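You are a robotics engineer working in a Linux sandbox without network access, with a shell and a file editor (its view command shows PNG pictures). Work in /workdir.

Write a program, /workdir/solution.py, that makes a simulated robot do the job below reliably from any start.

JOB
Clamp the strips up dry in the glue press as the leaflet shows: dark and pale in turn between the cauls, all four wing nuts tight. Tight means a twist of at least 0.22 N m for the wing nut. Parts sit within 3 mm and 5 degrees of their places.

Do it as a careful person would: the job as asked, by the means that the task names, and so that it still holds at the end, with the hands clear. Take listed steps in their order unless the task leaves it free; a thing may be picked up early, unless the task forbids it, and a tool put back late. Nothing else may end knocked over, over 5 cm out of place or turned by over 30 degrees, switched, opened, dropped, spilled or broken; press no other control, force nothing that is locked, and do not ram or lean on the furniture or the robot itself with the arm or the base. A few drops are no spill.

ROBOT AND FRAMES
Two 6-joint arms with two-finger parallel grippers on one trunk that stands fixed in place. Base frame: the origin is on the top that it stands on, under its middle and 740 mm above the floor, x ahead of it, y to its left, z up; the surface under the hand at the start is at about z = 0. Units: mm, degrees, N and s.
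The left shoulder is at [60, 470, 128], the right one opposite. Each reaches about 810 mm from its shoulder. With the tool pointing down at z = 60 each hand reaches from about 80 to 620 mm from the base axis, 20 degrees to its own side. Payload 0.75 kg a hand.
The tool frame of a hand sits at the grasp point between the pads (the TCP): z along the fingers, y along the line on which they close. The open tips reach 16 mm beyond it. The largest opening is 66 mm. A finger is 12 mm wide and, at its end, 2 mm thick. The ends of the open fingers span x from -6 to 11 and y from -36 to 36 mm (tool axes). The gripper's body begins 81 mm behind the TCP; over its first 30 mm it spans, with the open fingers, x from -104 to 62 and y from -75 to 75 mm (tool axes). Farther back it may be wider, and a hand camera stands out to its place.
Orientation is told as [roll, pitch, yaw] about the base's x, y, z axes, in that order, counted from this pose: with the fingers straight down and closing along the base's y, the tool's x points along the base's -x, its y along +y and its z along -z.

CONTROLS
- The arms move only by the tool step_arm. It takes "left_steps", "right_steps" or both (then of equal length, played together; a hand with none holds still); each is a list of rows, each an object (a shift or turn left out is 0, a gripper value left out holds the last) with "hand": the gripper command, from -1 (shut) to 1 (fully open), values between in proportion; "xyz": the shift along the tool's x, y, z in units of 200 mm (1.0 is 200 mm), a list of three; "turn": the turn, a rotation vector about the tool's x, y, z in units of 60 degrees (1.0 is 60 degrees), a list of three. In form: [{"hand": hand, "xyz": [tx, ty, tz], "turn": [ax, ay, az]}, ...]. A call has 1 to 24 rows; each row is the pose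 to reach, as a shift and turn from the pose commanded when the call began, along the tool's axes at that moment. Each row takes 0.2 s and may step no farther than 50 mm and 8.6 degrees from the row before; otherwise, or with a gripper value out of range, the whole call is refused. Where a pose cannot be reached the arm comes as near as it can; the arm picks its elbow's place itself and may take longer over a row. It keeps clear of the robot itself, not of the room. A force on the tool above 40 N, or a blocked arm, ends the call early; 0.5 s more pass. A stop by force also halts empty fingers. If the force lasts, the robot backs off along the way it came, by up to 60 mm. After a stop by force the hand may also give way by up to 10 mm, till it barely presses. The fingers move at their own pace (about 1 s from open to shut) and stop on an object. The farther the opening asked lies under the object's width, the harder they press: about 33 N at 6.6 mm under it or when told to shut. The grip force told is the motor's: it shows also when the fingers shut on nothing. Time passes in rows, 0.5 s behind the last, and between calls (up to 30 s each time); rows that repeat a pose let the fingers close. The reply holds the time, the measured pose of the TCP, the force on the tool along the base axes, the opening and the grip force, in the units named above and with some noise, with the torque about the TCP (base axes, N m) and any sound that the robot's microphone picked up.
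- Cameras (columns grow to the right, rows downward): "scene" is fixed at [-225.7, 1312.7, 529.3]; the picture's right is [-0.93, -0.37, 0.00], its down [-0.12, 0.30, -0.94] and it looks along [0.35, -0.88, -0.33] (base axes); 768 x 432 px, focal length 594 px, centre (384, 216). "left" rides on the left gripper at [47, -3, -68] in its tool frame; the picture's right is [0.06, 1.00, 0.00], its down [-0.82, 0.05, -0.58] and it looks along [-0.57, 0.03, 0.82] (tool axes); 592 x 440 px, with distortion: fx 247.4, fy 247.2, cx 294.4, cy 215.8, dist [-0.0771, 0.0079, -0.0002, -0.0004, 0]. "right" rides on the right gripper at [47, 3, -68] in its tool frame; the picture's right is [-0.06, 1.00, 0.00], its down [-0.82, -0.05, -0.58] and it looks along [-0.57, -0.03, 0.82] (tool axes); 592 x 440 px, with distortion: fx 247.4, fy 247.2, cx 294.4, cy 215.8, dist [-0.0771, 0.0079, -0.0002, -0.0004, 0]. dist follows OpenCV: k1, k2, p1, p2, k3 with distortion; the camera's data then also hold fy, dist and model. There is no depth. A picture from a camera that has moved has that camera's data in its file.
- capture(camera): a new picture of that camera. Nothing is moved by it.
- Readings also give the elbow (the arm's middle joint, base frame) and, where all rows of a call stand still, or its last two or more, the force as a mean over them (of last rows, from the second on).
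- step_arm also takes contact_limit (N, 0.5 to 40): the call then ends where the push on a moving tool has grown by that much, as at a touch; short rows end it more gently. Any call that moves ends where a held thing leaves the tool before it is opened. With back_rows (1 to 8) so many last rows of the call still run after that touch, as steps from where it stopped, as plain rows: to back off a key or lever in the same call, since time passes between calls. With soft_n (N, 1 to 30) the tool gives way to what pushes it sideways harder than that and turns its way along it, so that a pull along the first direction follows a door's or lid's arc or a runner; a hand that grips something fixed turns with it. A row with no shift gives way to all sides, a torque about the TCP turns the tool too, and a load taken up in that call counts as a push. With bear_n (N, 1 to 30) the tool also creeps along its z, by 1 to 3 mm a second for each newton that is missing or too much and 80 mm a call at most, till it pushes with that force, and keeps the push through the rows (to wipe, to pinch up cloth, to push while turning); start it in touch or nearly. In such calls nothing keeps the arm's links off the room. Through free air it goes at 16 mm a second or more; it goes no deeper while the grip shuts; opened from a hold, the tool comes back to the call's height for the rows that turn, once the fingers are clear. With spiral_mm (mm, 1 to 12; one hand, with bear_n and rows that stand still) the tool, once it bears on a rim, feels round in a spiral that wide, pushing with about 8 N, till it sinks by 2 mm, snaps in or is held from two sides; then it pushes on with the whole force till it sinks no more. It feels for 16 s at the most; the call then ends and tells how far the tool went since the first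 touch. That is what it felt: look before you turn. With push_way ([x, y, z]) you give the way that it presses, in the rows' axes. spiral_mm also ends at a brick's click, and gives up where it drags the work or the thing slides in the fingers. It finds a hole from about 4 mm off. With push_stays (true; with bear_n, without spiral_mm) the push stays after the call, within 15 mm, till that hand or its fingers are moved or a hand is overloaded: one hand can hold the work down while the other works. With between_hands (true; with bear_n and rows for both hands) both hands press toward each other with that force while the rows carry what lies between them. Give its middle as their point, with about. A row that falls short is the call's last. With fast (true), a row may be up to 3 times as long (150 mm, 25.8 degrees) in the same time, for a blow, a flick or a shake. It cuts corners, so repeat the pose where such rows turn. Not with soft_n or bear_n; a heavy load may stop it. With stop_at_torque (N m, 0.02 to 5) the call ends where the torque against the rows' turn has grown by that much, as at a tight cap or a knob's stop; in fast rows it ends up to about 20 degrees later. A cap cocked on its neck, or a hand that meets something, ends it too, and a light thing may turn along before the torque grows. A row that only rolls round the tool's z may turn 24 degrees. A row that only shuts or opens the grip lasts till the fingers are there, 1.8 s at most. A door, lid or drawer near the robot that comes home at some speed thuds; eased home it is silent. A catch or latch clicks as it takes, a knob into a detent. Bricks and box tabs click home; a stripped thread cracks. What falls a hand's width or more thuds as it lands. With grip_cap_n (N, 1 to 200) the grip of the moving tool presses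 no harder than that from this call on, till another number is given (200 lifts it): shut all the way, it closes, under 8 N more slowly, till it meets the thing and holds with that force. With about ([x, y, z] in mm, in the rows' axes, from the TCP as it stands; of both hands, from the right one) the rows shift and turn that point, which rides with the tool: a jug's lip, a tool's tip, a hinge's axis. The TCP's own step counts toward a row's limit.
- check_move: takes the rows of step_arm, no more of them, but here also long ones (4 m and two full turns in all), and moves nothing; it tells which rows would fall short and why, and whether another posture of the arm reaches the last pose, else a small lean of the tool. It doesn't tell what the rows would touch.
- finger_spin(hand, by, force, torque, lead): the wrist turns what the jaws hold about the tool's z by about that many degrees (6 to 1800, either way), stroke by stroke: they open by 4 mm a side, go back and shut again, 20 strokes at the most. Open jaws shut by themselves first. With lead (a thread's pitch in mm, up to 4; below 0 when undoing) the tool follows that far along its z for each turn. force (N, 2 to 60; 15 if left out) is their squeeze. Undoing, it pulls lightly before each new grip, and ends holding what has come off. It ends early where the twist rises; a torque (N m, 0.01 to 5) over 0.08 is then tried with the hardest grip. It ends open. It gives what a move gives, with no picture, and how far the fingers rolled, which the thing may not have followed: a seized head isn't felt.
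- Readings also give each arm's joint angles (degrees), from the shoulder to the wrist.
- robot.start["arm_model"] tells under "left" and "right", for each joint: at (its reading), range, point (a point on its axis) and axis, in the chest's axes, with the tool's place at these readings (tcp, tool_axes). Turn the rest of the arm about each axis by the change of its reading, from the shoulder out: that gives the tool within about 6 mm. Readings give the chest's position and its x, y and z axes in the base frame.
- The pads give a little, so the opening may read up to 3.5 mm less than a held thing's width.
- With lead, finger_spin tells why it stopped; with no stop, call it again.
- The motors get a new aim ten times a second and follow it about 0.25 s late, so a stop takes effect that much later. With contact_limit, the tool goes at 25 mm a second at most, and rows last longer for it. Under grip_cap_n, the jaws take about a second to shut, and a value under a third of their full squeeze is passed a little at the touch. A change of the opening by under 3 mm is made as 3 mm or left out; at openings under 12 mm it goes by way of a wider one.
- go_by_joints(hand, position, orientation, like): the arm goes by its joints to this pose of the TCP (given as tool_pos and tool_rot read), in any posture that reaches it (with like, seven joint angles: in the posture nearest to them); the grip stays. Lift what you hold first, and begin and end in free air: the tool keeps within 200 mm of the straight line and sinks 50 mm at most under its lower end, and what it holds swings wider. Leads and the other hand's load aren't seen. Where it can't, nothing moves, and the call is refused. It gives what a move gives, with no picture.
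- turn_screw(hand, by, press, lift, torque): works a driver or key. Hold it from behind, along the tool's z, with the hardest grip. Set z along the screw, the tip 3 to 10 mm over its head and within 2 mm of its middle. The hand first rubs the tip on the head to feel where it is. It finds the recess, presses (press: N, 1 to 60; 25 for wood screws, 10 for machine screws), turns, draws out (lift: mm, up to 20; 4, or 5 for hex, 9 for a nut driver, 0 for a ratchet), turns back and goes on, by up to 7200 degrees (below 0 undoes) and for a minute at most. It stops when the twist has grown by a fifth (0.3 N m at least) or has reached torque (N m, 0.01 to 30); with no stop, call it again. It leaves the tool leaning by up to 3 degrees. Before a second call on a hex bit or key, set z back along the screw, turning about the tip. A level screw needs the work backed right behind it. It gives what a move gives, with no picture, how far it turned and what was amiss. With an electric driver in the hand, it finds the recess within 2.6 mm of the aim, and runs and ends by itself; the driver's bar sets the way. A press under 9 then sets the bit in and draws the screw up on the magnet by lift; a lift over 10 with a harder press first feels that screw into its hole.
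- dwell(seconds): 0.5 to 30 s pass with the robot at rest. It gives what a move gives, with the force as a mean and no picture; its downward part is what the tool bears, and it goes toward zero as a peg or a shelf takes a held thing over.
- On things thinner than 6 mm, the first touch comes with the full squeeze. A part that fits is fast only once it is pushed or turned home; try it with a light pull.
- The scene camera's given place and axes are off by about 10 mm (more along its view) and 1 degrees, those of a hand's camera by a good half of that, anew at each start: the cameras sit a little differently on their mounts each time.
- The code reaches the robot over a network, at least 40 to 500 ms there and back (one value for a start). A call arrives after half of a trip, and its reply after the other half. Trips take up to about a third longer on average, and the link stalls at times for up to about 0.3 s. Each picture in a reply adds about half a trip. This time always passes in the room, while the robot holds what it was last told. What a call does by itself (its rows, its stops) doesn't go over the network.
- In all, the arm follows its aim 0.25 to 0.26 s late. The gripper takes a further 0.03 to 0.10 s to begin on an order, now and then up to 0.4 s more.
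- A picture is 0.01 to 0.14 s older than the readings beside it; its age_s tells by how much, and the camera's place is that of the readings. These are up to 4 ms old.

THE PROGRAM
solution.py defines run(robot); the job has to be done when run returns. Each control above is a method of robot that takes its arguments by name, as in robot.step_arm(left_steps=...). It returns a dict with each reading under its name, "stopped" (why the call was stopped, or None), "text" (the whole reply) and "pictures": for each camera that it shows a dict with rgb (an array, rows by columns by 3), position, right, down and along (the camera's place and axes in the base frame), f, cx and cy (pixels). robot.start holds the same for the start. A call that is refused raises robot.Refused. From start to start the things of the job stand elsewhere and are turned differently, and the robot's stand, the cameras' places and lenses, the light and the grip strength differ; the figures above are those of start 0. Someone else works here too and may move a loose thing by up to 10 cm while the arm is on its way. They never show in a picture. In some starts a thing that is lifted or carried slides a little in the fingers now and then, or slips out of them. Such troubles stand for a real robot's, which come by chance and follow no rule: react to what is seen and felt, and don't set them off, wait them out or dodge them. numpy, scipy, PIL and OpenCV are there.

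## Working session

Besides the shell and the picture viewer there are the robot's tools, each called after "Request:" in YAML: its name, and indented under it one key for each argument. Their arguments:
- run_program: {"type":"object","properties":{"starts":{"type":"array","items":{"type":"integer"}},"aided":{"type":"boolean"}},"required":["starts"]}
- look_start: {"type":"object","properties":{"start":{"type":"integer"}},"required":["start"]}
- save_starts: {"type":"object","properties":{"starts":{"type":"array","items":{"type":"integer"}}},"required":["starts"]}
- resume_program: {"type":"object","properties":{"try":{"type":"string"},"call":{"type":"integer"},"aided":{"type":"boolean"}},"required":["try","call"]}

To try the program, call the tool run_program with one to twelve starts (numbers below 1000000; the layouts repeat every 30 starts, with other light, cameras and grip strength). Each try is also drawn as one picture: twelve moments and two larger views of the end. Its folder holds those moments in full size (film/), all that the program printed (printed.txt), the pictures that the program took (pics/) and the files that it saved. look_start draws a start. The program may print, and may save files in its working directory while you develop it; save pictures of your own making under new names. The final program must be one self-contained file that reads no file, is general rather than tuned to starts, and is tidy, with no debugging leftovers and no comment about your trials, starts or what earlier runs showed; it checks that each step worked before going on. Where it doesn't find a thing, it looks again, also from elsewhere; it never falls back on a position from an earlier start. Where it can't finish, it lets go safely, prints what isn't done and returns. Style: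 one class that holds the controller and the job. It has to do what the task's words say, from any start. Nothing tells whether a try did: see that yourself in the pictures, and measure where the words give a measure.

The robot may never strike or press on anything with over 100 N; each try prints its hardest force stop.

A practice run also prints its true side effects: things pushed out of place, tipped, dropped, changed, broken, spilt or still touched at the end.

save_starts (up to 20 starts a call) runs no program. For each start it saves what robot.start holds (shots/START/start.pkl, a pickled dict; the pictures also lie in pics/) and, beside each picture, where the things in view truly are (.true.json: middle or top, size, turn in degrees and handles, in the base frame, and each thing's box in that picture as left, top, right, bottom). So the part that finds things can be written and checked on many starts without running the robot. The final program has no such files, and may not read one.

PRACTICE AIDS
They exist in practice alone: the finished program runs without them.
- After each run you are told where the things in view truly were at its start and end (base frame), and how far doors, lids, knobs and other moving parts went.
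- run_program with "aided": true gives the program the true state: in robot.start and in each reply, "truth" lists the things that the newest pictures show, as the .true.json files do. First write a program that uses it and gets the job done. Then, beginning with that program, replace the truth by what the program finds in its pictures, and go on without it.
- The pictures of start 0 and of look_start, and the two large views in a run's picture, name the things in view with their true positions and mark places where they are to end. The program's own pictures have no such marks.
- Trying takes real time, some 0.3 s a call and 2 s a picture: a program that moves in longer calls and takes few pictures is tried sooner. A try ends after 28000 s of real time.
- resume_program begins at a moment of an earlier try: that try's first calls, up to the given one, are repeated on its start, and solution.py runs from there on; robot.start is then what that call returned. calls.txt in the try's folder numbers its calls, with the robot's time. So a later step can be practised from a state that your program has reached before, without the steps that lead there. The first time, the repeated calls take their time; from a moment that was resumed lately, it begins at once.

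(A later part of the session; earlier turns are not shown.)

```bash
cd /workdir; cat src/p9_job.py; cat dev/hooks.py; cat dev/build.py
```

```text
    # --------------------------------------------------------------- steps

    def at_seat(self, name, seat):
        """The placed thing of this name that is at a seat, or None."""
        for thing in self.named(name):
            offset = np.abs(thing.pose[:3, 3] - (self.press.pose @ seat)[:3, 3])
            if thing.placed and (offset < (15, 15, 15 if name not in LAYERS else 9)).all():
                return thing
        return None

    def bring(self, name, seat, spins, grips, depth, spare=0.0, entries=None, enough=3.3):
        """Fetch a thing and start it on its way down to a seat on the press, which lies depth below the entry."""
        goals = [make_goal(self.press.pose @ seat @ spin, depth + 22, spare) for spin in spins]
        plan = self.fetch(name, apply(self.press.pose, seat[:3, 3] * (1, 10, 1)), lambda thing: grips(thing, goals))
        seat = inverse(self.press.pose) @ plan.goal.pose
        entries = entries or (lambda plan: [shifted(self.press.pose @ seat, depth * UP)])
        shift = self.thread(plan.thing, lambda: entries(plan), enough)
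        return plan, shifted(self.press.pose @ seat, shift)

    def leave(self, plan, pose, height, rise=25):
        """Lower a threaded thing to a height over its seat, and let it go."""
        self.lower(plan.thing, shifted(pose, height * UP), 8)
        self.let_go(plan, pose, rise)
        plan.thing.placed = True

    def check_seat(self, view, thing, spread):
        """See that a thing is where it was left; otherwise it counts as lost."""
        self.assume(thing, thing.pose, spread, thing.pivot)
        if not self.measure(view, thing):
            thing.lost = True
            raise Trouble(f"the {thing.name} is not seen in its place")

    def check_flat(self, view, plank, seat):
        """See that a plank lies right down on its seat; otherwise it has to be laid again."""
        self.check_seat(view, plank, (1, 1, 2, 1, 1, 0.7))
        if abs(plank.pose[2, 3] - seat[2, 3]) > 3.5 or lean(plank.pose) > 8:
            plank.placed, plank.lost, plank.plan = False, True, None
            raise Trouble(f"the {plank.name} does not lie flat")
        self.rest(plank, frame((*plank.pose[:2, 3], seat[2, 3]), (0, 0, heading(plank.pose[:, 0]))), 1, 0.5)

    def inspect(self):
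        """Look down on the press, and see how the top plank lies and how the pins stand in it."""
        centre = apply(self.press.pose, (0, 0, 100))
        arm = next((arm for arm in self.arms if self.held(arm)), self.nearest_arm(centre))
        view = self.peek(arm, centre, 170, slant=10, facing=0)
        planks = [thing for thing in self.things if thing.placed and thing.name in LAYERS]
        top = max(planks, key=lambda plank: plank.pose[2, 3], default=None)
        guided = top and self.measure(view, top) and top.pose[2, 3] > PRESS_TOP + 20
        for pin in self.named("guide pin"):
            if pin.placed:
                foot = min(apply(self.press.pose, [(*hole, PIN_TOP - 91) for hole in PIN_HOLES]),
                           key=lambda foot: size(foot - pin.pose[:3, 3]))
                way, play = pin.pose[:3, 2], 1.5
                if guided:
                    way = min(apply(top.pose, top.shape.keys * (1, 1, 0)) - foot, key=size)
                    play = min(play, 0.5 / size(way) / RAD)
                pose = frame(foot, np.cross(UP, unit(way)) / RAD) @ frame((0, 0, 40))
                self.assume(pin, pose, (0.3, 0.3, 0.15, play, play, 0), (0, 0, -40))
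                self.measure(view, pin)
        return view

    def set_pin(self, hole):
        seat = frame((*hole, PIN_TOP - 51))
        if not self.at_seat("guide pin", seat):
            spins = [turned(x=end) @ turned(z=spin) for end in (0, 180) for spin in range(0, 360, 15)]
            plan, pose = self.bring("guide pin", seat, spins, lambda pin, goals: (pin_grips(), goals), HOLE_DEPTH,
                                    enough=7)
            self.leave(plan, pose, -2, 35)
        pin = self.at_seat("guide pin", seat)
        self.check_seat(self.inspect(), pin, (0.4, 0.4, 1, 1.5, 1.5, 0))

    def pin_entries(self, plan):
        """A plank's poses as it meets the pins: both at once, or one after the other if they splay."""
        keys = plan.thing.shape.keys
        tops = sorted((np.r_[apply(pin.pose, (0, 0, 51))[:2], PIN_TOP] for pin in self.named("guide pin")),
                      key=lambda top: -top @ plan.goal.pose[:3, 0])
        level = turned(z=heading(tops[0] - tops[1]))
        if abs(size(tops[0] - tops[1]) - size(keys[0] - keys[1])) < 1.5 or PIN_TOP - plan.goal.pose[2, 3] < 20:
            return [shifted(level, np.mean(tops - apply(level, keys), 0))]
        slanted = [level @ turned(y=slant) for slant in (3.5, 2.5)]
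        return [shifted(pose, top - apply(pose, key)) for pose, top, key in zip(slanted, tops, keys)]

    def stack(self, name, level):
        """Lay a plank over the pins; the top one steers them and all under it, so it is laid again if it is off."""
        shape = PLANKS[name]
        seat = frame((0, 0, level + shape.thickness / 2), (0, 0, 90))
        for tolerance in (2.2, 2.6, math.inf):
            if not self.at_seat(name, seat):
                plan, pose = self.bring(name, seat, (turned(), turned(z=180)),
                                        lambda plank, goals: (plank_grips(shape), goals),
                                        PIN_TOP - level, min(32, PIN_TOP - level - 8), self.pin_entries)
                self.leave(plan, pose, plan.fall - 1)
            plank = self.at_seat(name, seat)
            self.check_flat(self.inspect(), plank, seat)
            if level + shape.thickness < STACK_TOP or size((plank.pose - self.press.pose)[:2, 3]) < tolerance:
                return
            plank.placed = False

    def lay_batten(self, y):
        seat = frame((0, y, STACK_TOP + BATTEN.thickness / 2))
        if not self.at_seat("cross batten", seat):
            plan, pose = self.bring("cross batten", seat, (turned(), turned(z=180)),
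                                    lambda batten, goals: (plank_grips(BATTEN), goals), STUD_TOP - STACK_TOP, 12)
            self.leave(plan, pose, plan.fall - 1)
        batten = self.at_seat("cross batten", seat)
        arm = self.nearest_arm(batten.pose[:3, 3])
        self.check_flat(self.peek(arm, batten.pose[:3, 3], 150, facing=-90 * arm.side), batten, seat)

    def set_washer(self, stud):
        seat = frame((*stud, (BATTEN_TOP + WASHER_TOP) / 2))
        if not self.at_seat("washer", seat):
            plan, pose = self.bring("washer", seat, yawed(180, 15), lambda washer, goals: (washer_grips(), goals),
                                    STUD_TOP - BATTEN_TOP)
            self.leave(plan, pose, 2)
            self.check_seat(self.look(plan.arm), plan.thing, (0.5, 0.5, 2, 1, 1, 0))
        self.rest(self.at_seat("washer", seat), self.press.pose @ seat, 0.5)

    def nut_ways(self, nut, goals):
        """A nut that stands goes to its stud; one that lies is first stood up, or else taken to the bare table."""
        tipped = math.acos(min(1.0, nut.pose[2, 2])) / RAD
        if tipped < 45:
            return nut_grips(), goals
        lying = turned(z=-heading(nut.pose[:, 2])) @ shifted(nut.pose, -nut.pose[:3, 3])
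        goals = self.table_goals(NUT, [(turned(y=short - tipped) @ lying, range(0, 360, 20), cost)
                                       for short, cost in ((0, 0), (12, 1), (24, 2), (ASLANT, 4), (80, 30))])
        # Past the ends of the rack the hand can lean far enough to set down a nut that it holds by the hub.
        for x, side in itertools.product((-28, 22), (1, -1)):
            spot = self.rack.pose @ frame((x, side * 133, RACK_TOP), (0, 0, -90 * side))
            if all(size(other.pose[:3, 3] - spot[:3, 3]) > 55 for other in self.named("wing nut") if other is not nut):
                goals += [make_goal(spot @ pose, 35, 0, 2 * math.cos(spin * RAD) ** 2, False)
                          for spin in range(0, 360, 15)
                          for pose in resting(NUT, turned(y=ASLANT) @ turned(z=spin), range(-60, 61, 15))]
        return lying_grips(inverse(lying)), goals

    def set_nut(self, stud):
        """Put a nut on a stud and run it down to just over its washer."""
        seat = frame((*stud, STUD_TOP - 4.5))
        if not self.at_seat("wing nut", seat):
            plan, pose = self.bring("wing nut", seat, yawed(180, 15), self.nut_ways, 4.5, enough=2.6)
            self.leave(plan, pose, -1)
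        nut = self.at_seat("wing nut", seat)
        nut.stud, nut.drags = stud, []
        nut.arm = min(self.arms, key=lambda arm: self.solve(arm, hand_pose(nut.pose[:3, 3]))[1])
        self.assume(nut, nut.pose, (0.5, 0.5, 1.5, 2, 2, 5))
        for _ in range(20):
            self.reach_nut(nut)
            to_go = (nut.pose[2, 3] - WASHER_TOP - 0.7) / PITCH * 360
            if to_go < 60 and nut.drags:
                return self.rise(nut.arm, 35)
            self.spin(nut, np.clip(to_go, 30, 180))
        raise Trouble("the wing nut does not run down")

    def reach_nut(self, nut, behind=0):
        """Set the open fingers round a nut on its stud, so far behind its wing tips, with the wrist wound back."""
        def grip():
            centre = np.r_[nut.pose[:2, 3], nut.pose[2, 3] + 19]
            poses = [hand_pose(centre, heading(nut.pose[:, 0]) + behind + facing) for facing in (90, 270)]
            return min(poses, key=lambda pose: abs(joint_angles(arm.side, inverse(arm.base.pose) @ pose)[0][5]
                                                   - arm.offset[5] - arm.side * 70))

        arm = nut.arm
        if size(self.tool(arm)[:3, 3] - grip()[:3, 3]) < 4:
            self.roll(arm, arm.side * (arm.q[5] - self.joints_for(arm, grip())[5]), 22)
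        else:
            self.travel(arm, grip(), WING_SPAN + 12)
        view = self.look(arm)
        self.measure(view, self.at_seat("washer", frame((*nut.stud, WASHER_TOP))))
        if self.trial(view, nut).match < SURE:
            # The fingers may have come off the wings in the last stroke.
            upright = self.press.pose @ frame((*nut.stud, min(nut.pose[2, 3], STUD_TOP - 4.5)))
            poses = [nut.pose] + [upright @ spin for spin in yawed(90, 15)]
            nut.pose = max((self.confirm([view], nut, pose, (0.5, 0.5, 1, 1, 1, 6)) for pose in poses),
                           key=lambda fit: fit.match).pose
        if not self.measure(view, nut, SEEN, [(0.5, 0.5, 2, 3, 3, 20)]):
            nut.lost = True
            raise Trouble("the wing nut is not seen on its stud")
        self.settle(arm, grip(), 1.3, [np.zeros(3), (0, 15, 0)])

    def take_hold(self, nut, width):
        """Shut the fingers on a nut; return how far the wrist can turn it, which is 0 after a miss."""
        self.set_fingers(nut.arm, 0)
        return nut.arm.side * nut.arm.q[5] + 162 if -5 < nut.arm.width - width < 3 else 0

    def end_stroke(self, nut, went):
        self.set_fingers(nut.arm, WING_SPAN + 12)
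        nut.pose = shifted(nut.pose @ turned(z=-went), -went / 360 * PITCH * UP)
        self.doubt(nut, (0.15, 0.15, 0.3, 0.7, 0.7, 6))

    def roll(self, arm, angle, pace, **options):
        """Turn the wrist clockwise, by pace a row; return the twist against that, infinite after a stop."""
        arm.way[5] = -arm.side * np.sign(angle)
        angles = [*np.linspace(0, angle, int(abs(angle) / pace) + 2)[1:], angle]
        stopped = self.send(arm, [arm.command - arm.side * each * np.eye(6)[5] for each in angles], **options)
        return math.inf if stopped else arm.reply[arm.name + "_ft_torque"][2]

    def spin(self, nut, angle):
        """A quick stroke by the wing tips; tell whether the nut ran freely, with only the wrist's drag felt."""
        arm, angle, twist = nut.arm, min(angle, self.take_hold(nut, WING_SPAN)), math.inf
        start = arm.q[5]
        if angle > 0:
            twist = self.roll(arm, angle, 20 if nut.pose[2, 3] > WASHER_TOP + 0.5 else 7.9, stop_at_torque=0.22)
        self.end_stroke(nut, arm.side * (start - arm.q[5]))
        free = twist < np.median(nut.drags or [0.3]) + 0.25
        nut.drags += [twist] * bool(free)
        return free

    def creep(self, nut):
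        """A slow stroke by the hub, where the fingers wedge against the wings; tell whether the nut was tight."""
        self.reach_nut(nut, 70)
        most, drag, twist, went = min(130, self.take_hold(nut, HUB)), np.median(nut.drags), 0.0, 0.0
        while went < most and twist < TIGHT:
            step = np.clip((TIGHT + 0.02 - twist) / TWIST_PER_DEGREE, 1.5, 5)
            twist, went = self.roll(nut.arm, step, 9) - drag, went + step
        self.end_stroke(nut, max(0, went - 15))
        return TIGHT <= twist < math.inf and went < 40

    def tighten(self):
        """Draw the nuts down in turn, so that the battens stay level, till a whole round finds all of them tight."""
        nuts = [self.at_seat("wing nut", frame((*stud, WASHER_TOP))) for stud in STUDS]
        for stud, nut in zip(STUDS, nuts):
            if nut is None:
                self.set_nut(stud)
                return self.tighten()
        for loose in (nuts[:2], nuts[2:]):
            for nut in loose * 6:
                if nut in loose:
                    self.reach_nut(nut)
                    loose = loose if self.spin(nut, 180) else [each for each in loose if each is not nut]
        firm = 0
        for nut in nuts * 15:
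            firm = firm + 1 if self.creep(nut) else 0
            if firm == len(nuts):
                return None
        raise Trouble("the wing nuts do not get tight")

    def empty_hands(self):
        """Lay aside what the hands still hold, note what they have lost, and raise them."""
        for arm in self.arms:
            thing = self.held(arm)
            if thing:
                self.send(arm, [arm.command] * 5)
                if arm.width < thing.plan.width - 6:
                    thing.pose, thing.holder, thing.lost = self.where(thing), None, True
            if arm.at_work:
                self.set_fingers(arm, arm.asked if self.held(arm) else min(OPEN, max(arm.asked, arm.width + 8)))
                with contextlib.suppress(NoWay):
                    self.rise(arm, 30)
            if self.held(arm):
                self.lay_aside(thing)

    def recover(self):
        self.empty_hands()
        self.find_lost()

    def persist(self, step, *arguments):
        """Do a step; after a mishap, put things right and do it again."""
        for arm in self.arms:
            arm.tried = []
        for attempt in range(6):
            try:
                if attempt:
                    self.recover()
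                return step(*arguments)
            except (Trouble, self.robot.Refused) as trouble:
                if attempt == 5:
                    raise
                print(f"Trying again, as {trouble}.")

    def steps(self):
        """The job in the leaflet's order: words, method and arguments."""
        yield "finding the parts", self.survey
        for hole in PIN_HOLES:
            yield "guide pins", self.set_pin, hole
        level = PRESS_TOP
        for name in LAYERS:
            yield "stack of cauls and strips", self.stack, name, level
            level += PLANKS[name].thickness
        for y in (64, -64):
            yield "cross battens", self.lay_batten, y
        yield "washers", self.find_nuts
        for stud in STUDS:
            yield "washers", self.set_washer, stud
        for stud in STUDS:
            yield "wing nuts", self.set_nut, stud
        yield "tightening", self.tighten

    def work(self):
        steps = list(self.steps())
        try:
            while steps:
                self.persist(*steps[0][1:])
                steps.pop(0)
            print("Done: the strips are clamped up and all four wing nuts are tight.")
        except Exception as trouble:  # Whatever went wrong, the hands have to be emptied and cleared.
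            print(f"Not done, as {trouble}: {', '.join(dict.fromkeys(step[0] for step in steps))}.")
            for _ in range(3):
                with contextlib.suppress(Trouble, self.robot.Refused):
                    self.empty_hands()
                    break
        for arm in self.arms:
            with contextlib.suppress(Trouble, self.robot.Refused):
                self.park(arm)


def run(robot):
    GluePress(robot).work()
# ---------------------------------------------------------------- dev hooks
import os, pickle, time, traceback, builtins
def print(*a, **k):
    t = ' '.join(str(x) for x in a)
    with open('log.txt', 'a') as f: f.write(t + '\n')
    if DEV.get('v') == '1' or t.startswith(('end', 'Tr', 'Not', 'found', 'Done', '>>')) or '!!' in t: builtins.print(t[:DEV.get('v') and 2000 or 260])
np.set_printoptions(precision=2, suppress=True, linewidth=200)
SHAPES = {k: v for k, v in globals().items() if isinstance(v, Record) and hasattr(v, 'cloud')}
class Pk(pickle.Pickler):
    def persistent_id(self, o):
        if isinstance(o, Record):
            for k, v in SHAPES.items():
                if o is v: return k
class Up(pickle.Unpickler):
    def persistent_load(self, k): return SHAPES[k]
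    def find_class(self, m, n): return Record if n == 'Record' else super().find_class(m, n)
import sys, types
_m = types.ModuleType('devrec'); _m.Record = Record; sys.modules['devrec'] = _m; Record.__module__ = 'devrec'
class Counted:
    def __init__(s, robot, n=0): s.r, s.n, s.start, s.Refused, s.pics, s.truth = robot, n, robot.start, robot.Refused, 0, None
    def __getattr__(s, name):
        f = getattr(s.r, name)
        def g(**kw):
            r = f(**kw); s.n += 1
            if name == 'capture': s.pics += 1
            if r.get('truth'): s.truth = r['truth']
            first = r.get('text', '').split('\nt:')[0]
            if r.get('stopped') or any(w in r.get('text', '') for w in ('short', 'out of reach', 'sound', 'heard', 'click', 'thud', 'crack')): print(f'   [{s.n}]', '--' if 'torque grew' in str(r.get('stopped')) and 'crack' not in r['text'] else '!!', str(r.get("stopped"))[:110], '|', [l[:110] for l in r['text'].split('\n') if any(w in l for w in ('short', 'sound', 'heard', 'click', 'thud', 'crack'))])
            return r
        return g
STAGES = ('persist',)
class Dev(GluePress):
    stage = 0; skip = 0; depth = 0; ov = None
    def log(s, *a): print(f'   [{s.robot.n}]', *a)
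    def recover(s):
        with open(f'state_{s.stage - 1:02d}_{s.robot.n}.pkl', 'wb') as fh: Pk(fh).dump(s.state())
        s.log('recover'); return super().recover()
    def flush(s):
        if s.ov is not None: cv2.imwrite(s.ov[1], s.ov[2], [cv2.IMWRITE_JPEG_QUALITY, 88])
        s.ov = None
    def snap(s, arm):
        v = super().snap(arm); v.n = s.robot.n; s.flush(); os.makedirs('ov', exist_ok=True); os.makedirs('views', exist_ok=True)
        s.ov = (v, f'ov/{v.n:04d}.jpg', cv2.resize(v.rgb[:, :, ::-1], None, fx=2, fy=2, interpolation=cv2.INTER_CUBIC))
        if s.rack and DEV.get('views', '1') == '1':
            with open(f'views/{v.n:04d}.pkl', 'wb') as f: Pk(f).dump((s.state(), v))
        return v
    def state(s): return {k: v for k, v in vars(s).items() if k not in ('robot', 'ov', 'depth', 'skip', 'stage', 'last_fit', 'trials', 'tq', 'fuse')}
    def measure(s, view, thing, *a, **k):
        s.trials = []; r = super().measure(view, thing, *a, **k); f = r or max(s.trials, key=lambda f: f.match); ms = '/'.join(f'{t.match:.2f}' + '*' * (t is f and len(s.trials) > 1) for t in s.trials); s.trials = []
        if s.ov is not None and s.ov[0] is view and f is not None:
            m = s.marks(view, thing, s.where(thing) if r else f.pose, np.zeros(3))
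            for u in (m.pixels + .5) * 2 - .5: cv2.circle(s.ov[2], (int(u[0] * 16), int(u[1] * 16)), 14, (0, 255, 0) if r else (0, 0, 255), -1, cv2.LINE_AA, 4)
            if s.rack and (thing not in (s.press, s.rack) or size(f.twist[:3]) > 1.5 and r or f.count > 60 and not r):
                s.log(f'see {getattr(thing, "name", "fingers")}{" held" if thing.holder else ""}: {"ok" if r else "NO"} {ms} n{f.count} twist', f.twist)
        return r
    def trial(s, *a, **k):
        f = super().trial(*a, **k); s.trials.append(f); return f
    def settle(s, arm, tool, tol, *a, **k):
        n = s.robot.n; s.trace = [s.tool(arm)[:3, 3] - tool[:3, 3]]; s.tgt = tool; r = super().settle(arm, tool, tol, *a, **k)
        s.log(f'settle {s.robot.n - n} -> {r:.2f} (tol {tol})', *[np.round(t, 1) for t in s.trace]); s.trace = None; return r
    def follow(s, arm, legs, *a, **k):
        q0 = arm.q; t0 = arm.trim.copy(); super().follow(arm, legs, *a, **k)
        if getattr(s, 'trace', None): s.trace.append(s.tool(arm)[:3, 3] - s.tgt[:3, 3])
        with open('moves.txt', 'a') as f: f.write(' '.join('%.3f' % x for x in np.r_[s.robot.n, arm.side, a[0], k.get('free', a[2] if len(a) > 2 else True), q0, legs[-1][-1], arm.q, arm.command, arm.way, s.tool(arm)[:3, 3] - s.tool(arm, legs[-1][-1])[:3, 3]]) + '\n')
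    def plan(s, thing, *a, **k):
        t = time.process_time(); p = super().plan(thing, *a, **k)
        if p and not getattr(s, 'quiet', 0):
            d = lambda M: f'at {M[:3,3].round()} lean {lean(M):.0f} q6 {s.solve(p.arm, M)[0][5]:.0f} str {s.solve(p.arm, M)[1]:.0f}'
            s.log(f'plan {thing.name}: {p.arm.name} cost {p.cost:.1f} gap {p.gap:.1f} fall {p.fall} open {p.opening} | {d(thing.pose @ p.grip)} -> {d(p.goal.pose @ p.grip)} ({time.process_time() - t:.1f}s)')
        elif not getattr(s, 'quiet', 0): s.log(f'plan {thing.name}: none ({time.process_time() - t:.1f}s)')
        return p
    def set_fingers(s, arm, w):
        super().set_fingers(arm, w)
        if w == 0 and s.depth_quiet(): s.log(f'grip {arm.width} force {arm.reply[arm.name + "_grasp_force"]}')
    def make_room(s, *a):
        s.quiet = 1
        try: return super().make_room(*a)
        finally: s.quiet = 0
    def slide(s, plan):
        p = plan.thing.pose; super().slide(plan); print('>> slid', s.robot.n, plan.thing.name, 'asked', plan.goal.pose[:3, 3] - p[:3, 3], 'got', plan.thing.pose[:3, 3] - p[:3, 3], 'open', plan.opening)
    fuse = None; dropped = ()
    def pick(s, plan):
        s.fuse = None; super().pick(plan)
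        lo, hi = map(int, DEV.get('dropat', '2-22').split('-')); rng = np.random.default_rng(abs(int(s.press.pose[1, 3] * 1000)) + s.robot.n + int(DEV.get('seed', 0)))
        if 'drop' in DEV and s.stage not in s.dropped and lo <= s.stage <= hi and rng.random() < float(DEV['drop']):
            s.dropped += (s.stage,); s.fuse = rng.uniform(*map(float, DEV.get('way', '50-220').split('-')))
    def send(s, arm, c, *a, **k):
        if s.fuse is not None and s.held(arm):
            P = np.array([joint_frames(arm.side, q)[-1][:3, 3] for q in [arm.command, *c]]); way = np.linalg.norm(np.diff(P, axis=0), axis=1).cumsum()
            if way[-1] > s.fuse and len(c) > 3:
                i = min(int(np.searchsorted(way, s.fuse)), len(c) - 2); s.fuse = None; t = s.held(arm)
                if i: super().send(arm, c[:i], *a, **k)
                print('>> DROP', s.robot.n, t.name, 'at', s.where(t)[:3, 3].round(), 'from', t.plan.origin[:3, 3].round())
                super().send(arm, c[i:i + 2], min(OPEN, arm.width + 14)); super().send(arm, [arm.command] * 3); super().send(arm, [arm.command], 0)
                return True
            s.fuse -= way[-1]
        r = super().send(arm, c, *a, **k)
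        if 'bear_n' in k: s.log('bear', arm.reply['text'][:300].replace('\n', ' '))
        return r
    def depth_quiet(s): return True
    def rel(s, t): return (inverse(s.press.pose) @ s.where(t))[:3, 3]
    def poke(s, thing, entry, enough):
        r = super().poke(thing, entry, enough); s.log('poke', r, 'off', s.where(thing)[:3, 3] - entry[:3, 3], 'lean %.1f' % lean(s.where(thing))); return r
    def check_seat(s, view, thing, spread):
        super().check_seat(view, thing, spread); s.log('seated', thing.name, s.rel(thing), 'lean %.1f' % lean(thing.pose))
    tq = []
    def reach_nut(s, nut, *a):
        super().reach_nut(nut, *a); s.log('nut', s.rel(nut), 'head %.0f lean %.1f q6 %.0f' % (heading(nut.pose[:, 0]), lean(nut.pose), nut.arm.q[5]), nut.arm.name); s.tq = []
    def end_stroke(s, nut, went):
        s.log('stroke went %.0f' % went, 'w', nut.arm.width, 'drag %.2f' % np.median(nut.drags or [0]), s.tq); super().end_stroke(nut, went)
    def creep(s, nut):
        r = super().creep(nut); s.final = {**getattr(s, 'final', {}), nut.stud: round(s.tq[-1] - np.median(nut.drags), 2) if s.tq else None}; return r
    def tighten(s):
        super().tighten(); print('>> twists', [float(x or 0) for x in s.final.values()], 'z', [float(round(s.rel(n)[2], 1)) for n in s.named('wing nut')])
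    def roll(s, arm, *a, **k):
        r = super().roll(arm, *a, **k); s.tq = s.tq + [r]; return r
    def identify(s, views, thing, *a):
        n, f = super().identify(views, thing, *a)
        if s.rack and len(s.things) > 12 and f.match > (0.35 if n else 0.6): s.log('identify', n, '%.2f n%d' % (f.match, f.count), f.pose[:3, 3], 'lean %.0f roll %.0f' % (lean(f.pose), f.pose[2, 0] / RAD), s.colour(f.views, thing, f.pose))
        return n, f
    def sort_strips(s, views):
        super().sort_strips(views); s.log('shades', sorted(round(darkness(s.colour(views, t, t.pose))) for t in s.shaped(STRIP)))
    def find_again(s, thing):
        s.log('find_again', thing.name, thing.pose[:3, 3]); p = thing.pose; had = thing.plan; super().find_again(thing)
        if thing.name != 'wing nut' or had: print('found', thing.name, s.robot.n, 'moved', thing.pose[:3, 3] - p[:3, 3], 'lean %.0f' % lean(thing.pose), 'placed', thing.placed)
def staged(name):
    def f(s, *a, **k):
        if s.depth: return getattr(GluePress, name)(s, *a, **k)
        s.stage += 1
        if s.stage <= s.skip: return
        if s.stage > int(DEV.get('last', 999)): raise KeyboardInterrupt
        print(f'== stage {s.stage} {name} {[getattr(x, '__name__', x) for x in a if not isinstance(x, Record)]} call {s.robot.n} wall {time.time() - s.t0:.0f} cpu {time.process_time():.0f}'); s.depth = 1
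        try: r = getattr(GluePress, name)(s, *a, **k)
        except Trouble: raise
        except Exception: print(traceback.format_exc()[-2500:]); print('>>', traceback.format_exc()[-200:]); raise
        finally: s.depth = 0
        with open(f'state_{s.stage:02d}_{s.robot.n}.pkl', 'wb') as fh: Pk(fh).dump(s.state())
        if s.stage == 1:
            for a in s.arms: print(a.name, 'wall', a.wall, 'offset', a.offset, 'mount', a.mount.pose[:3, 3] - a.told_mount[:3, 3], 'base', a.base.pose[:3, 3] - a.shoulder[:3, 3])
            print('leaflet', [(inverse(s.rack.pose) @ t.pose)[:3, 3] for t in s.named('leaflet')] or '!! none')
            print([(t.name, *t.pose[:2, 3].round().tolist(), round(heading(t.pose[:, 0]))) for t in s.things[:12]])
        return r
    return f
for _n in STAGES:
    if hasattr(GluePress, _n): setattr(Dev, _n, staged(_n))
def run(robot):
    if 'resume' in DEV:
        job = Dev.__new__(Dev); vars(job).update(Up(open(DEV['resume'], 'rb')).load())
        _, st, n = os.path.basename(DEV['resume'])[:-4].split('_'); job.robot = Counted(robot, int(n)); job.skip = int(st)
    else: job = Dev(Counted(robot))
    job.t0 = time.time()
    try:
        for t in job.things: vars(t).setdefault('lost', False); vars(t).setdefault('plan', None)
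        vars(job).setdefault('dark_from', 44.0)
        for a in job.arms: vars(a).setdefault('adrift', False); vars(a).setdefault('tried', [])
        for a in job.arms if 'resume' in DEV and 'left_tool_pos' in robot.start else ():
            q = job.read_joints(a, job.read_tool(robot.start, a.name))
            if np.abs(q - a.q).max() > 1:
                print('>> resync', a.name, a.q, q); job.note_joints(a, q); a.command, a.adrift, a.at_work = q, True, True
                if DEV.get('home'): robot.go_by_joints(hand=a.name, position=[320, a.side * 300, 300], orientation=[0, 0, 0]); r = robot.dwell(seconds=0.5); job.note_joints(a, job.read_joints(a, job.read_tool(r, a.name))); a.command = job.read_joints(a, hand_pose((320, a.side * 300, 300)))
        if DEV.get('nonuts'): job.things = [t for t in job.things if t.name != 'wing nut']
        if 'skip' in DEV: job.skip = int(DEV['skip'])
        if DEV.get('recover'): job.recover()
        if 'exp' in DEV: exec(open(DEV['exp']).read(), dict(globals(), job=job, s=job))
        else: job.work()
    except KeyboardInterrupt: pass
    except Exception: print(traceback.format_exc()[-1500:]); print('>>', traceback.format_exc()[-200:])
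    job.flush(); print(f'end: stage {job.stage} call {job.robot.n} pics {job.robot.pics} wall {time.time() - job.t0:.0f} cpu {time.process_time():.0f}')
import glob,sys
src=''.join(open(f).read() for f in sorted(glob.glob('/workdir/src/p*.py')))
open('/workdir/job.py','w').write(src)
if len(sys.argv)>1 and sys.argv[1]=='final': open('/workdir/solution.py','w').write(src)
elif len(sys.argv)>1: open('/workdir/solution.py','w').write(src+'\n\nDEV=%r\n'%dict(a.split('=') for a in sys.argv[2:])+open('/workdir/dev/hooks.py').read())
```

```bash
cd /workdir; grep -h shades runs/059_*/log.txt; cd dev; python3 build.py dev views=0; python3 lint.py; df -h /workdir | tail -1
```

```text
   [65] shades [18, 21, 30, 65, 67, 71]
   [70] shades [19, 21, 24, 61, 63, 63]
   [70] shades [21, 23, 26, 59, 61, 65]
   [68] shades [19, 30, 30, 63, 64, 65]
   [65] shades [20, 27, 32, 63, 64, 66]
   [69] shades [16, 22, 23, 57, 60, 62]
   [69] shades [24, 26, 26, 63, 66, 73]
   [69] shades [19, 19, 20, 55, 56, 57]
unused def run
2009 lines
/dev/vda        252G   18G   65G  22% /
```

Request:
run_program:
  starts: [51,58,50,52,53,86]

```text
start 51: the program ran to its end; ended at 2155 s after 1061 calls; force stops 0; side effects: none; picture: runs/060_start51/film.png
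truly, at the start (base frame, mm): green caul middle [288.0, 186.0, 6.0], turned 0.0 degrees; dark strip middle [265.0, 256.0, 5.0], turned -3.0 degrees; pale strip middle [385.0, -269.0, 5.0], turned 3.0 degrees; dark strip middle [288.0, 334.0, 5.0], turned 0.0 degrees; pale strip middle [266.0, -341.0, 5.0], turned 0.0 degrees; dark strip middle [279.0, 458.0, 5.0], turned -19.0 degrees; pale strip middle [428.0, -473.0, 5.0], turned 130.0 degrees; green caul middle [256.0, -180.0, 6.0], turned -2.0 degrees; cross batten middle [341.0, 63.0, 8.0], turned -94.0 degrees; cross batten middle [345.0, -75.0, 8.0], turned -90.0 degrees; guide pin middle [448.0, 140.0, 54.0], turned -90.0 degrees; guide pin middle [448.0, -140.0, 54.0], turned -90.0 degrees; wide washer middle [420.0, 93.0, 28.0], turned -90.0 degrees; wide washer middle [420.0, 31.0, 28.0], turned -90.0 degrees; wide washer middle [420.0, -31.0, 28.0], turned -90.0 degrees; wide washer middle [420.0, -93.0, 28.0], turned -90.0 degrees
truly, at the end (base frame, mm): green caul middle [244.0, -1.0, 105.0], turned -90.0 degrees; dark strip middle [244.0, 0.0, 45.0], turned -90.0 degrees; pale strip middle [244.0, 0.0, 54.0], turned 90.0 degrees; dark strip middle [244.0, 0.0, 64.0], turned -90.0 degrees; pale strip middle [244.0, 0.0, 74.0], turned 90.0 degrees; dark strip middle [244.0, 0.0, 84.0], turned -90.0 degrees; pale strip middle [245.0, 0.0, 94.0], turned -90.0 degrees; green caul middle [243.0, 1.0, 34.0], turned 90.0 degrees; cross batten middle [243.0, 64.0, 119.0], turned 179.0 degrees; cross batten middle [243.0, -65.0, 119.0], turned 0.0 degrees; guide pin middle [244.0, 88.0, 57.0], turned -57.0 degrees; wide washer middle [201.0, 64.0, 128.0], turned 38.0 degrees; wide washer middle [285.0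, 64.0, 128.0], turned -4.0 degrees; wide washer middle [284.0, -65.0, 128.0], turned -166.0 degrees; wing nut middle [201.0, 64.0, 141.0], turned 15.0 degrees; wing nut middle [285.0, 64.0, 141.0], turned 30.0 degrees
>> twists [0.41, 0.39, 0.38, 0.38] z [130.0, 130.1, 129.6, 129.8]
Done: the strips are clamped up and all four wing nuts are tight.
end: stage 23 call 1061 pics 245 wall 1312 cpu 235

start 58: the program ran to its end; ended at 2021 s after 1024 calls; force stops 0; side effects: none; picture: runs/060_start58/film.png
truly, at the start (base frame, mm): green caul middle [324.0, 124.0, 6.0], turned 0.0 degrees; dark strip middle [330.0, 194.0, 5.0], turned -1.0 degrees; pale strip middle [328.0, -320.0, 5.0], turned 2.0 degrees; dark strip middle [290.0, 289.0, 5.0], turned 8.0 degrees; pale strip middle [387.0, -398.0, 5.0], turned 0.0 degrees; dark strip middle [290.0, 438.0, 5.0], turned -171.0 degrees; pale strip middle [326.0, -524.0, 5.0], turned -179.0 degrees; green caul middle [315.0, -227.0, 6.0], turned -4.0 degrees; cross batten middle [525.0, 233.0, 8.0], turned 113.0 degrees; cross batten middle [397.0, -75.0, 8.0], turned -81.0 degrees; guide pin middle [498.0, 90.0, 54.0], turned -90.0 degrees; guide pin middle [498.0, -190.0, 54.0], turned -90.0 degrees; wide washer middle [470.0, 43.0, 28.0], turned -90.0 degrees; wide washer middle [470.0, -19.0, 28.0], turned -90.0 degrees; wide washer middle [470.0, -81.0, 28.0], turned -90.0 degrees; wide washer middle [470.0, -143.0, 28.0], turned -90.0 degrees
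truly, at the end (base frame, mm): green caul middle [293.0, -50.0, 34.0], turned 90.0 degrees; dark strip middle [293.0, -51.0, 45.0], turned -90.0 degrees; pale strip middle [294.0, -50.0, 54.0], turned 90.0 degrees; dark strip middle [294.0, -49.0, 64.0], turned -90.0 degrees; pale strip middle [293.0, -49.0, 74.0], turned 90.0 degrees; dark strip middle [294.0, -50.0, 84.0], turned 90.0 degrees; pale strip middle [294.0, -50.0, 94.0], turned -90.0 degrees; green caul middle [294.0, -49.0, 105.0], turned 90.0 degrees; cross batten middle [294.0, 14.0, 119.0], turned -179.0 degrees; cross batten middle [293.0, -113.0, 119.0], turned 0.0 degrees; guide pin middle [293.0, 38.0, 57.0], turned -123.0 degrees; wide washer middle [251.0, 13.0, 128.0], turned -22.0 degrees; wide washer middle [334.0, 14.0, 128.0], turned -164.0 degrees; wide washer middle [335.0, -114.0, 128.0], turned -158.0 degrees; wide washer middle [251.0, -114.0, 128.0], turned 157.0 degrees; wing nut middle [251.0, 14.0, 141.0], turned 29.0 degrees
found dark strip 267 moved [ 24.59 -78.7    0.37] lean 2 placed False
   [887] !! stopped in row 11 (left hand): the held thing left the tool; the commanded pose is now the measured one | []
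>> twists [0.38, 0.53, 0.4, 0.51] z [129.8, 130.6, 129.9, 129.7]
Done: the strips are clamped up and all four wing nuts are tight.
end: stage 23 call 1024 pics 240 wall 1286 cpu 259

start 50: the program ran to its end; ended at 2099 s after 1086 calls; force stops 0; side effects: none; picture: runs/060_start50/film.png
truly, at the start (base frame, mm): green caul middle [270.0, 93.0, 6.0], turned 3.0 degrees; dark strip middle [341.0, 165.0, 5.0], turned -177.0 degrees; pale strip middle [323.0, -363.0, 5.0], turned -3.0 degrees; dark strip middle [288.0, 234.0, 5.0], turned 0.0 degrees; pale strip middle [298.0, -454.0, 5.0], turned 3.0 degrees; dark strip middle [271.0, 338.0, 5.0], turned 2.0 degrees; pale strip middle [258.0, -561.0, 5.0], turned 173.0 degrees; green caul middle [223.0, -286.0, 6.0], turned -6.0 degrees; cross batten middle [339.0, -23.0, 8.0], turned -76.0 degrees; cross batten middle [334.0, -173.0, 8.0], turned -80.0 degrees; guide pin middle [449.0, -6.0, 54.0], turned -90.0 degrees; guide pin middle [451.0, -286.0, 54.0], turned -90.0 degrees; wide washer middle [421.0, -53.0, 28.0], turned -90.0 degrees; wide washer middle [422.0, -115.0, 28.0], turned -90.0 degrees; wide washer middle [422.0, -177.0, 28.0], turned -90.0 degrees; wide washer middle [422.0, -239.0, 28.0], turned -90.0 degrees
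truly, at the end (base frame, mm): green caul middle [244.0, -101.0, 105.0], turned -90.0 degrees; dark strip middle [243.0, -101.0, 45.0], turned 90.0 degrees; pale strip middle [244.0, -101.0, 54.0], turned 90.0 degrees; dark strip middle [244.0, -100.0, 64.0], turned -90.0 degrees; pale strip middle [243.0, -101.0, 74.0], turned 90.0 degrees; dark strip middle [244.0, -100.0, 84.0], turned -90.0 degrees; pale strip middle [244.0, -101.0, 94.0], turned -90.0 degrees; green caul middle [243.0, -101.0, 34.0], turned 90.0 degrees; cross batten middle [244.0, -36.0, 119.0], turned 0.0 degrees; cross batten middle [243.0, -163.0, 119.0], turned 180.0 degrees; wide washer middle [202.0, -36.0, 128.0], turned -154.0 degrees; wide washer middle [284.0, -36.0, 128.0], turned -158.0 degrees; wide washer middle [284.0, -164.0, 128.0], turned 152.0 degrees; wide washer middle [201.0, -164.0, 128.0], turned 151.0 degrees; wing nut middle [201.0, -36.0, 141.0], turned -15.0 degrees; wing nut middle [285.0, -36.0, 141.0], turned -46.0 degrees
found dark strip 221 moved [-77.77  32.49  -0.01] lean 1 placed False
   [402] !! stopped in row 7 (right hand): the held thing left the tool; the commanded pose is now the measured one | []
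Trying again, as the right arm was stopped.
found cross batten 411 moved [  23.21 -135.04 -177.89] lean 1 placed False
>> twists [0.55, 0.51, 0.52, 0.38] z [129.4, 130.5, 129.4, 128.9]
Done: the strips are clamped up and all four wing nuts are tight.
end: stage 23 call 1086 pics 246 wall 1418 cpu 308

start 52: the program ran to its end; ended at 2208 s after 1115 calls; force stops 0; side effects: none; picture: runs/060_start52/film.png
truly, at the start (base frame, mm): green caul middle [257.0, 184.0, 6.0], turned -4.0 degrees; dark strip middle [302.0, 267.0, 5.0], turned -1.0 degrees; pale strip middle [223.0, -271.0, 5.0], turned 2.0 degrees; dark strip middle [288.0, 334.0, 5.0], turned 0.0 degrees; pale strip middle [248.0, -358.0, 5.0], turned 0.0 degrees; dark strip middle [470.0, 390.0, 5.0], turned -98.0 degrees; pale strip middle [364.0, -436.0, 5.0], turned -6.0 degrees; green caul middle [176.0, -169.0, 6.0], turned 5.0 degrees; cross batten middle [338.0, 79.0, 8.0], turned -91.0 degrees; cross batten middle [341.0, -139.0, 8.0], turned -90.0 degrees; guide pin middle [448.0, 140.0, 54.0], turned -90.0 degrees; guide pin middle [448.0, -140.0, 54.0], turned -90.0 degrees; wide washer middle [420.0, 93.0, 28.0], turned -90.0 degrees; wide washer middle [420.0, 31.0, 28.0], turned -90.0 degrees; wide washer middle [420.0, -31.0, 28.0], turned -90.0 degrees; wide washer middle [420.0, -93.0, 28.0], turned -90.0 degrees
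truly, at the end (base frame, mm): green caul middle [243.0, 1.0, 105.0], turned 90.0 degrees; dark strip middle [242.0, 0.0, 45.0], turned -90.0 degrees; pale strip middle [243.0, 1.0, 54.0], turned 90.0 degrees; dark strip middle [242.0, 0.0, 64.0], turned -90.0 degrees; pale strip middle [243.0, 0.0, 74.0], turned 90.0 degrees; dark strip middle [243.0, 1.0, 84.0], turned -90.0 degrees; pale strip middle [243.0, 1.0, 94.0], turned 90.0 degrees; green caul middle [242.0, 1.0, 34.0], turned 90.0 degrees; cross batten middle [242.0, 64.0, 119.0], turned 1.0 degrees; cross batten middle [242.0, -63.0, 119.0], turned 180.0 degrees; guide pin middle [243.0, 88.0, 57.0], turned -56.0 degrees; wide washer middle [201.0, 64.0, 128.0], turned -23.0 degrees; wide washer middle [285.0, 64.0, 128.0], turned -14.0 degrees; wide washer middle [285.0, -64.0, 128.0], turned 159.0 degrees; wing nut middle [201.0, 64.0, 141.0], turned 15.0 degrees; wing nut middle [285.0, -64.0, 141.0], turned 127.0 degrees
   [980] !! stopped in row 19 (right hand): the held thing left the tool; the commanded pose is now the measured one | []
>> twists [0.41, 0.4, 0.37, 0.39] z [129.5, 129.4, 130.6, 129.6]
Done: the strips are clamped up and all four wing nuts are tight.
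end: stage 23 call 1115 pics 242 wall 1400 cpu 240

start 53: the program ran to its end; ended at 1067 s after 490 calls; force stops 0; side effects: none; picture: runs/060_start53/film.png
truly, at the start (base frame, mm): green caul middle [234.0, 180.0, 6.0], turned 1.0 degrees; dark strip middle [267.0, 258.0, 5.0], turned 0.0 degrees; pale strip middle [265.0, -261.0, 5.0], turned -2.0 degrees; dark strip middle [282.0, 345.0, 5.0], turned 4.0 degrees; pale strip middle [270.0, -331.0, 5.0], turned -1.0 degrees; dark strip middle [326.0, 459.0, 5.0], turned -17.0 degrees; pale strip middle [254.0, -487.0, 5.0], turned 68.0 degrees; green caul middle [278.0, -171.0, 6.0], turned 2.0 degrees; cross batten middle [342.0, 36.0, 8.0], turned -77.0 degrees; cross batten middle [535.0, -300.0, 8.0], turned 95.0 degrees; guide pin middle [459.0, 169.0, 54.0], turned -92.0 degrees; guide pin middle [450.0, -111.0, 54.0], turned -92.0 degrees; wide washer middle [429.0, 123.0, 28.0], turned -92.0 degrees; wide washer middle [427.0, 61.0, 28.0], turned -92.0 degrees; wide washer middle [425.0, -1.0, 28.0], turned -92.0 degrees; wide washer middle [423.0, -63.0, 28.0], turned -92.0 degrees
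truly, at the end (base frame, mm): green caul middle [243.0, -1.0, 106.0], turned -90.0 degrees; dark strip middle [244.0, -1.0, 45.0], turned -90.0 degrees; pale strip middle [243.0, -1.0, 55.0], turned 90.0 degrees; dark strip middle [243.0, -1.0, 65.0], turned -90.0 degrees; pale strip middle [244.0, -1.0, 75.0], turned 90.0 degrees; dark strip middle [243.0, 0.0, 85.0], turned -90.0 degrees; pale strip middle [244.0, -1.0, 95.0], turned -90.0 degrees; green caul middle [242.0, -1.0, 34.0], turned 90.0 degrees; cross batten middle [244.0, 63.0, 120.0], turned 0.0 degrees; cross batten middle [509.0, -242.0, 14.0], turned 69.0 degrees; guide pin middle [244.0, -89.0, 57.0], turned -123.0 degrees; wide washer middle [429.0, 123.0, 28.0], turned -92.0 degrees; wide washer middle [427.0, 61.0, 28.0], turned -92.0 degrees; wide washer middle [425.0, -1.0, 28.0], turned -92.0 degrees; wide washer middle [423.0, -63.0, 28.0], turned -92.0 degrees; wing nut middle [479.0, 121.0, 30.0], turned -2.0 degrees
>> slid 391 cross batten asked [ 11.17 -16.85   0.03] got [ 19.28 -28.14  -0.03] open 40
   [437] !! stopped in row 7 (right hand): the held thing left the tool; the commanded pose is now the measured one | []
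Trying again, as the right arm was stopped.
found cross batten 478 moved [-230.78  310.09  -84.71] lean 0 placed False
Trying again, as there is no way to take a cross batten.
Trying again, as there is no way to take a cross batten.
Trying again, as there is no way to take a cross batten.
Trying again, as there is no way to take a cross batten.
Not done, as there is no way to take a cross batten: cross battens, washers, wing nuts, tightening.
end: stage 13 call 490 pics 131 wall 885 cpu 322

start 86: the program ran to its end; ended at 2143 s after 1067 calls; force stops 0; side effects: none; picture: runs/060_start86/film.png
truly, at the start (base frame, mm): green caul middle [288.0, 86.0, 6.0], turned 0.0 degrees; dark strip middle [261.0, 149.0, 5.0], turned 0.0 degrees; pale strip middle [236.0, -368.0, 5.0], turned 4.0 degrees; dark strip middle [193.0, 229.0, 5.0], turned 1.0 degrees; pale strip middle [288.0, -434.0, 5.0], turned 0.0 degrees; dark strip middle [234.0, 338.0, 5.0], turned 3.0 degrees; pale strip middle [442.0, -522.0, 5.0], turned 86.0 degrees; green caul middle [286.0, -280.0, 6.0], turned -5.0 degrees; cross batten middle [340.0, -39.0, 8.0], turned -82.0 degrees; cross batten middle [353.0, -174.0, 8.0], turned -90.0 degrees; guide pin middle [448.0, 40.0, 54.0], turned -90.0 degrees; guide pin middle [448.0, -240.0, 54.0], turned -90.0 degrees; wide washer middle [420.0, -7.0, 28.0], turned -90.0 degrees; wide washer middle [420.0, -69.0, 28.0], turned -90.0 degrees; wide washer middle [420.0, -131.0, 28.0], turned -90.0 degrees; wide washer middle [420.0, -193.0, 28.0], turned -90.0 degrees
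truly, at the end (base frame, mm): green caul middle [242.0, -99.0, 105.0], turned -90.0 degrees; dark strip middle [243.0, -100.0, 45.0], turned -90.0 degrees; pale strip middle [242.0, -100.0, 54.0], turned 90.0 degrees; dark strip middle [243.0, -99.0, 64.0], turned -90.0 degrees; pale strip middle [242.0, -99.0, 74.0], turned 90.0 degrees; dark strip middle [242.0, -99.0, 84.0], turned 90.0 degrees; pale strip middle [242.0, -99.0, 94.0], turned -90.0 degrees; green caul middle [244.0, -100.0, 34.0], turned 90.0 degrees; cross batten middle [243.0, -35.0, 119.0], turned 0.0 degrees; cross batten middle [243.0, -164.0, 119.0], turned 180.0 degrees; wide washer middle [201.0, -36.0, 128.0], turned -158.0 degrees; wide washer middle [285.0, -36.0, 128.0], turned 152.0 degrees; wide washer middle [285.0, -165.0, 128.0], turned 152.0 degrees; wide washer middle [200.0, -164.0, 128.0], turned 151.0 degrees; wing nut middle [201.0, -36.0, 141.0], turned -74.0 degrees; wing nut middle [285.0, -36.0, 141.0], turned -48.0 degrees
found green caul 355 moved [ 7.6  74.43  0.1 ] lean 2 placed False
>> twists [0.39, 0.41, 0.4, 0.5] z [128.9, 130.5, 130.3, 129.6]
Done: the strips are clamped up and all four wing nuts are tight.
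end: stage 23 call 1067 pics 236 wall 1331 cpu 266
```

```bash
cd /workdir; grep -v -e settle runs/060_start53/log.txt | sed -n '/stage 13/,$p' | cut -c1-230 | head -120
```

```text
== stage 13 persist ['lay_batten', -64] call 421 wall 539 cpu 122
   [421] plan cross batten: right cost 9.6 gap 4.8 fall 4 open 39 | at [ 531. -297.   17.] lean 0 q6 -75 str 515 -> at [243. -63. 129.] lean 0 q6 65 str 491 (18.7s)
   [425] see cross batten: ok 0.86 n213 twist [-0.85  0.07 -0.18  0.21  0.01 -0.  ]
   [427] see cross batten: ok 0.86 n253 twist [-0.2   0.01  0.02  0.06  0.   -0.02]
   [434] grip 27.0 force 20.6
   [436] see cross batten held: ok 0.84*/0.84/0.84 n274 twist [-0.35 -0.04  0.71 -0.    0.03  0.01]
   [437] !! stopped in row 7 (right hand): the held thing left the tool; the commanded pose is now the measured one | []
Trying again, as the right arm was stopped.
   [437] recover
   [440] find_again cross batten [ 466.11 -199.37  104.26]
   [478] identify None 0.76 n149 [190.56 -66.64  18.97] lean 1 roll -1 [136. 133. 126.]
   [478] identify None 0.75 n88 [ 244.73 -109.37   19.71] lean 5 roll 3 [116. 112. 107.]
   [478] identify cross batten 0.64 n66 [235.34 110.72  19.55] lean 0 roll -0 [113.  105.   94.5]
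found cross batten 478 moved [-230.78  310.09  -84.71] lean 0 placed False
   [478] plan cross batten: none (0.0s)
   [478] plan cross batten: none (0.0s)
Trying again, as there is no way to take a cross batten.
   [478] recover
   [480] plan cross batten: none (0.0s)
   [480] plan cross batten: none (0.0s)
Trying again, as there is no way to take a cross batten.
   [480] recover
   [482] plan cross batten: none (0.0s)
   [482] plan cross batten: none (0.0s)
Trying again, as there is no way to take a cross batten.
   [482] recover
   [484] plan cross batten: none (0.0s)
   [484] plan cross batten: none (0.0s)
Trying again, as there is no way to take a cross batten.
   [484] recover
   [486] plan cross batten: none (0.0s)
   [486] plan cross batten: none (0.0s)
Not done, as there is no way to take a cross batten: cross battens, washers, wing nuts, tightening.
end: stage 13 call 490 pics 131 wall 885 cpu 322
```

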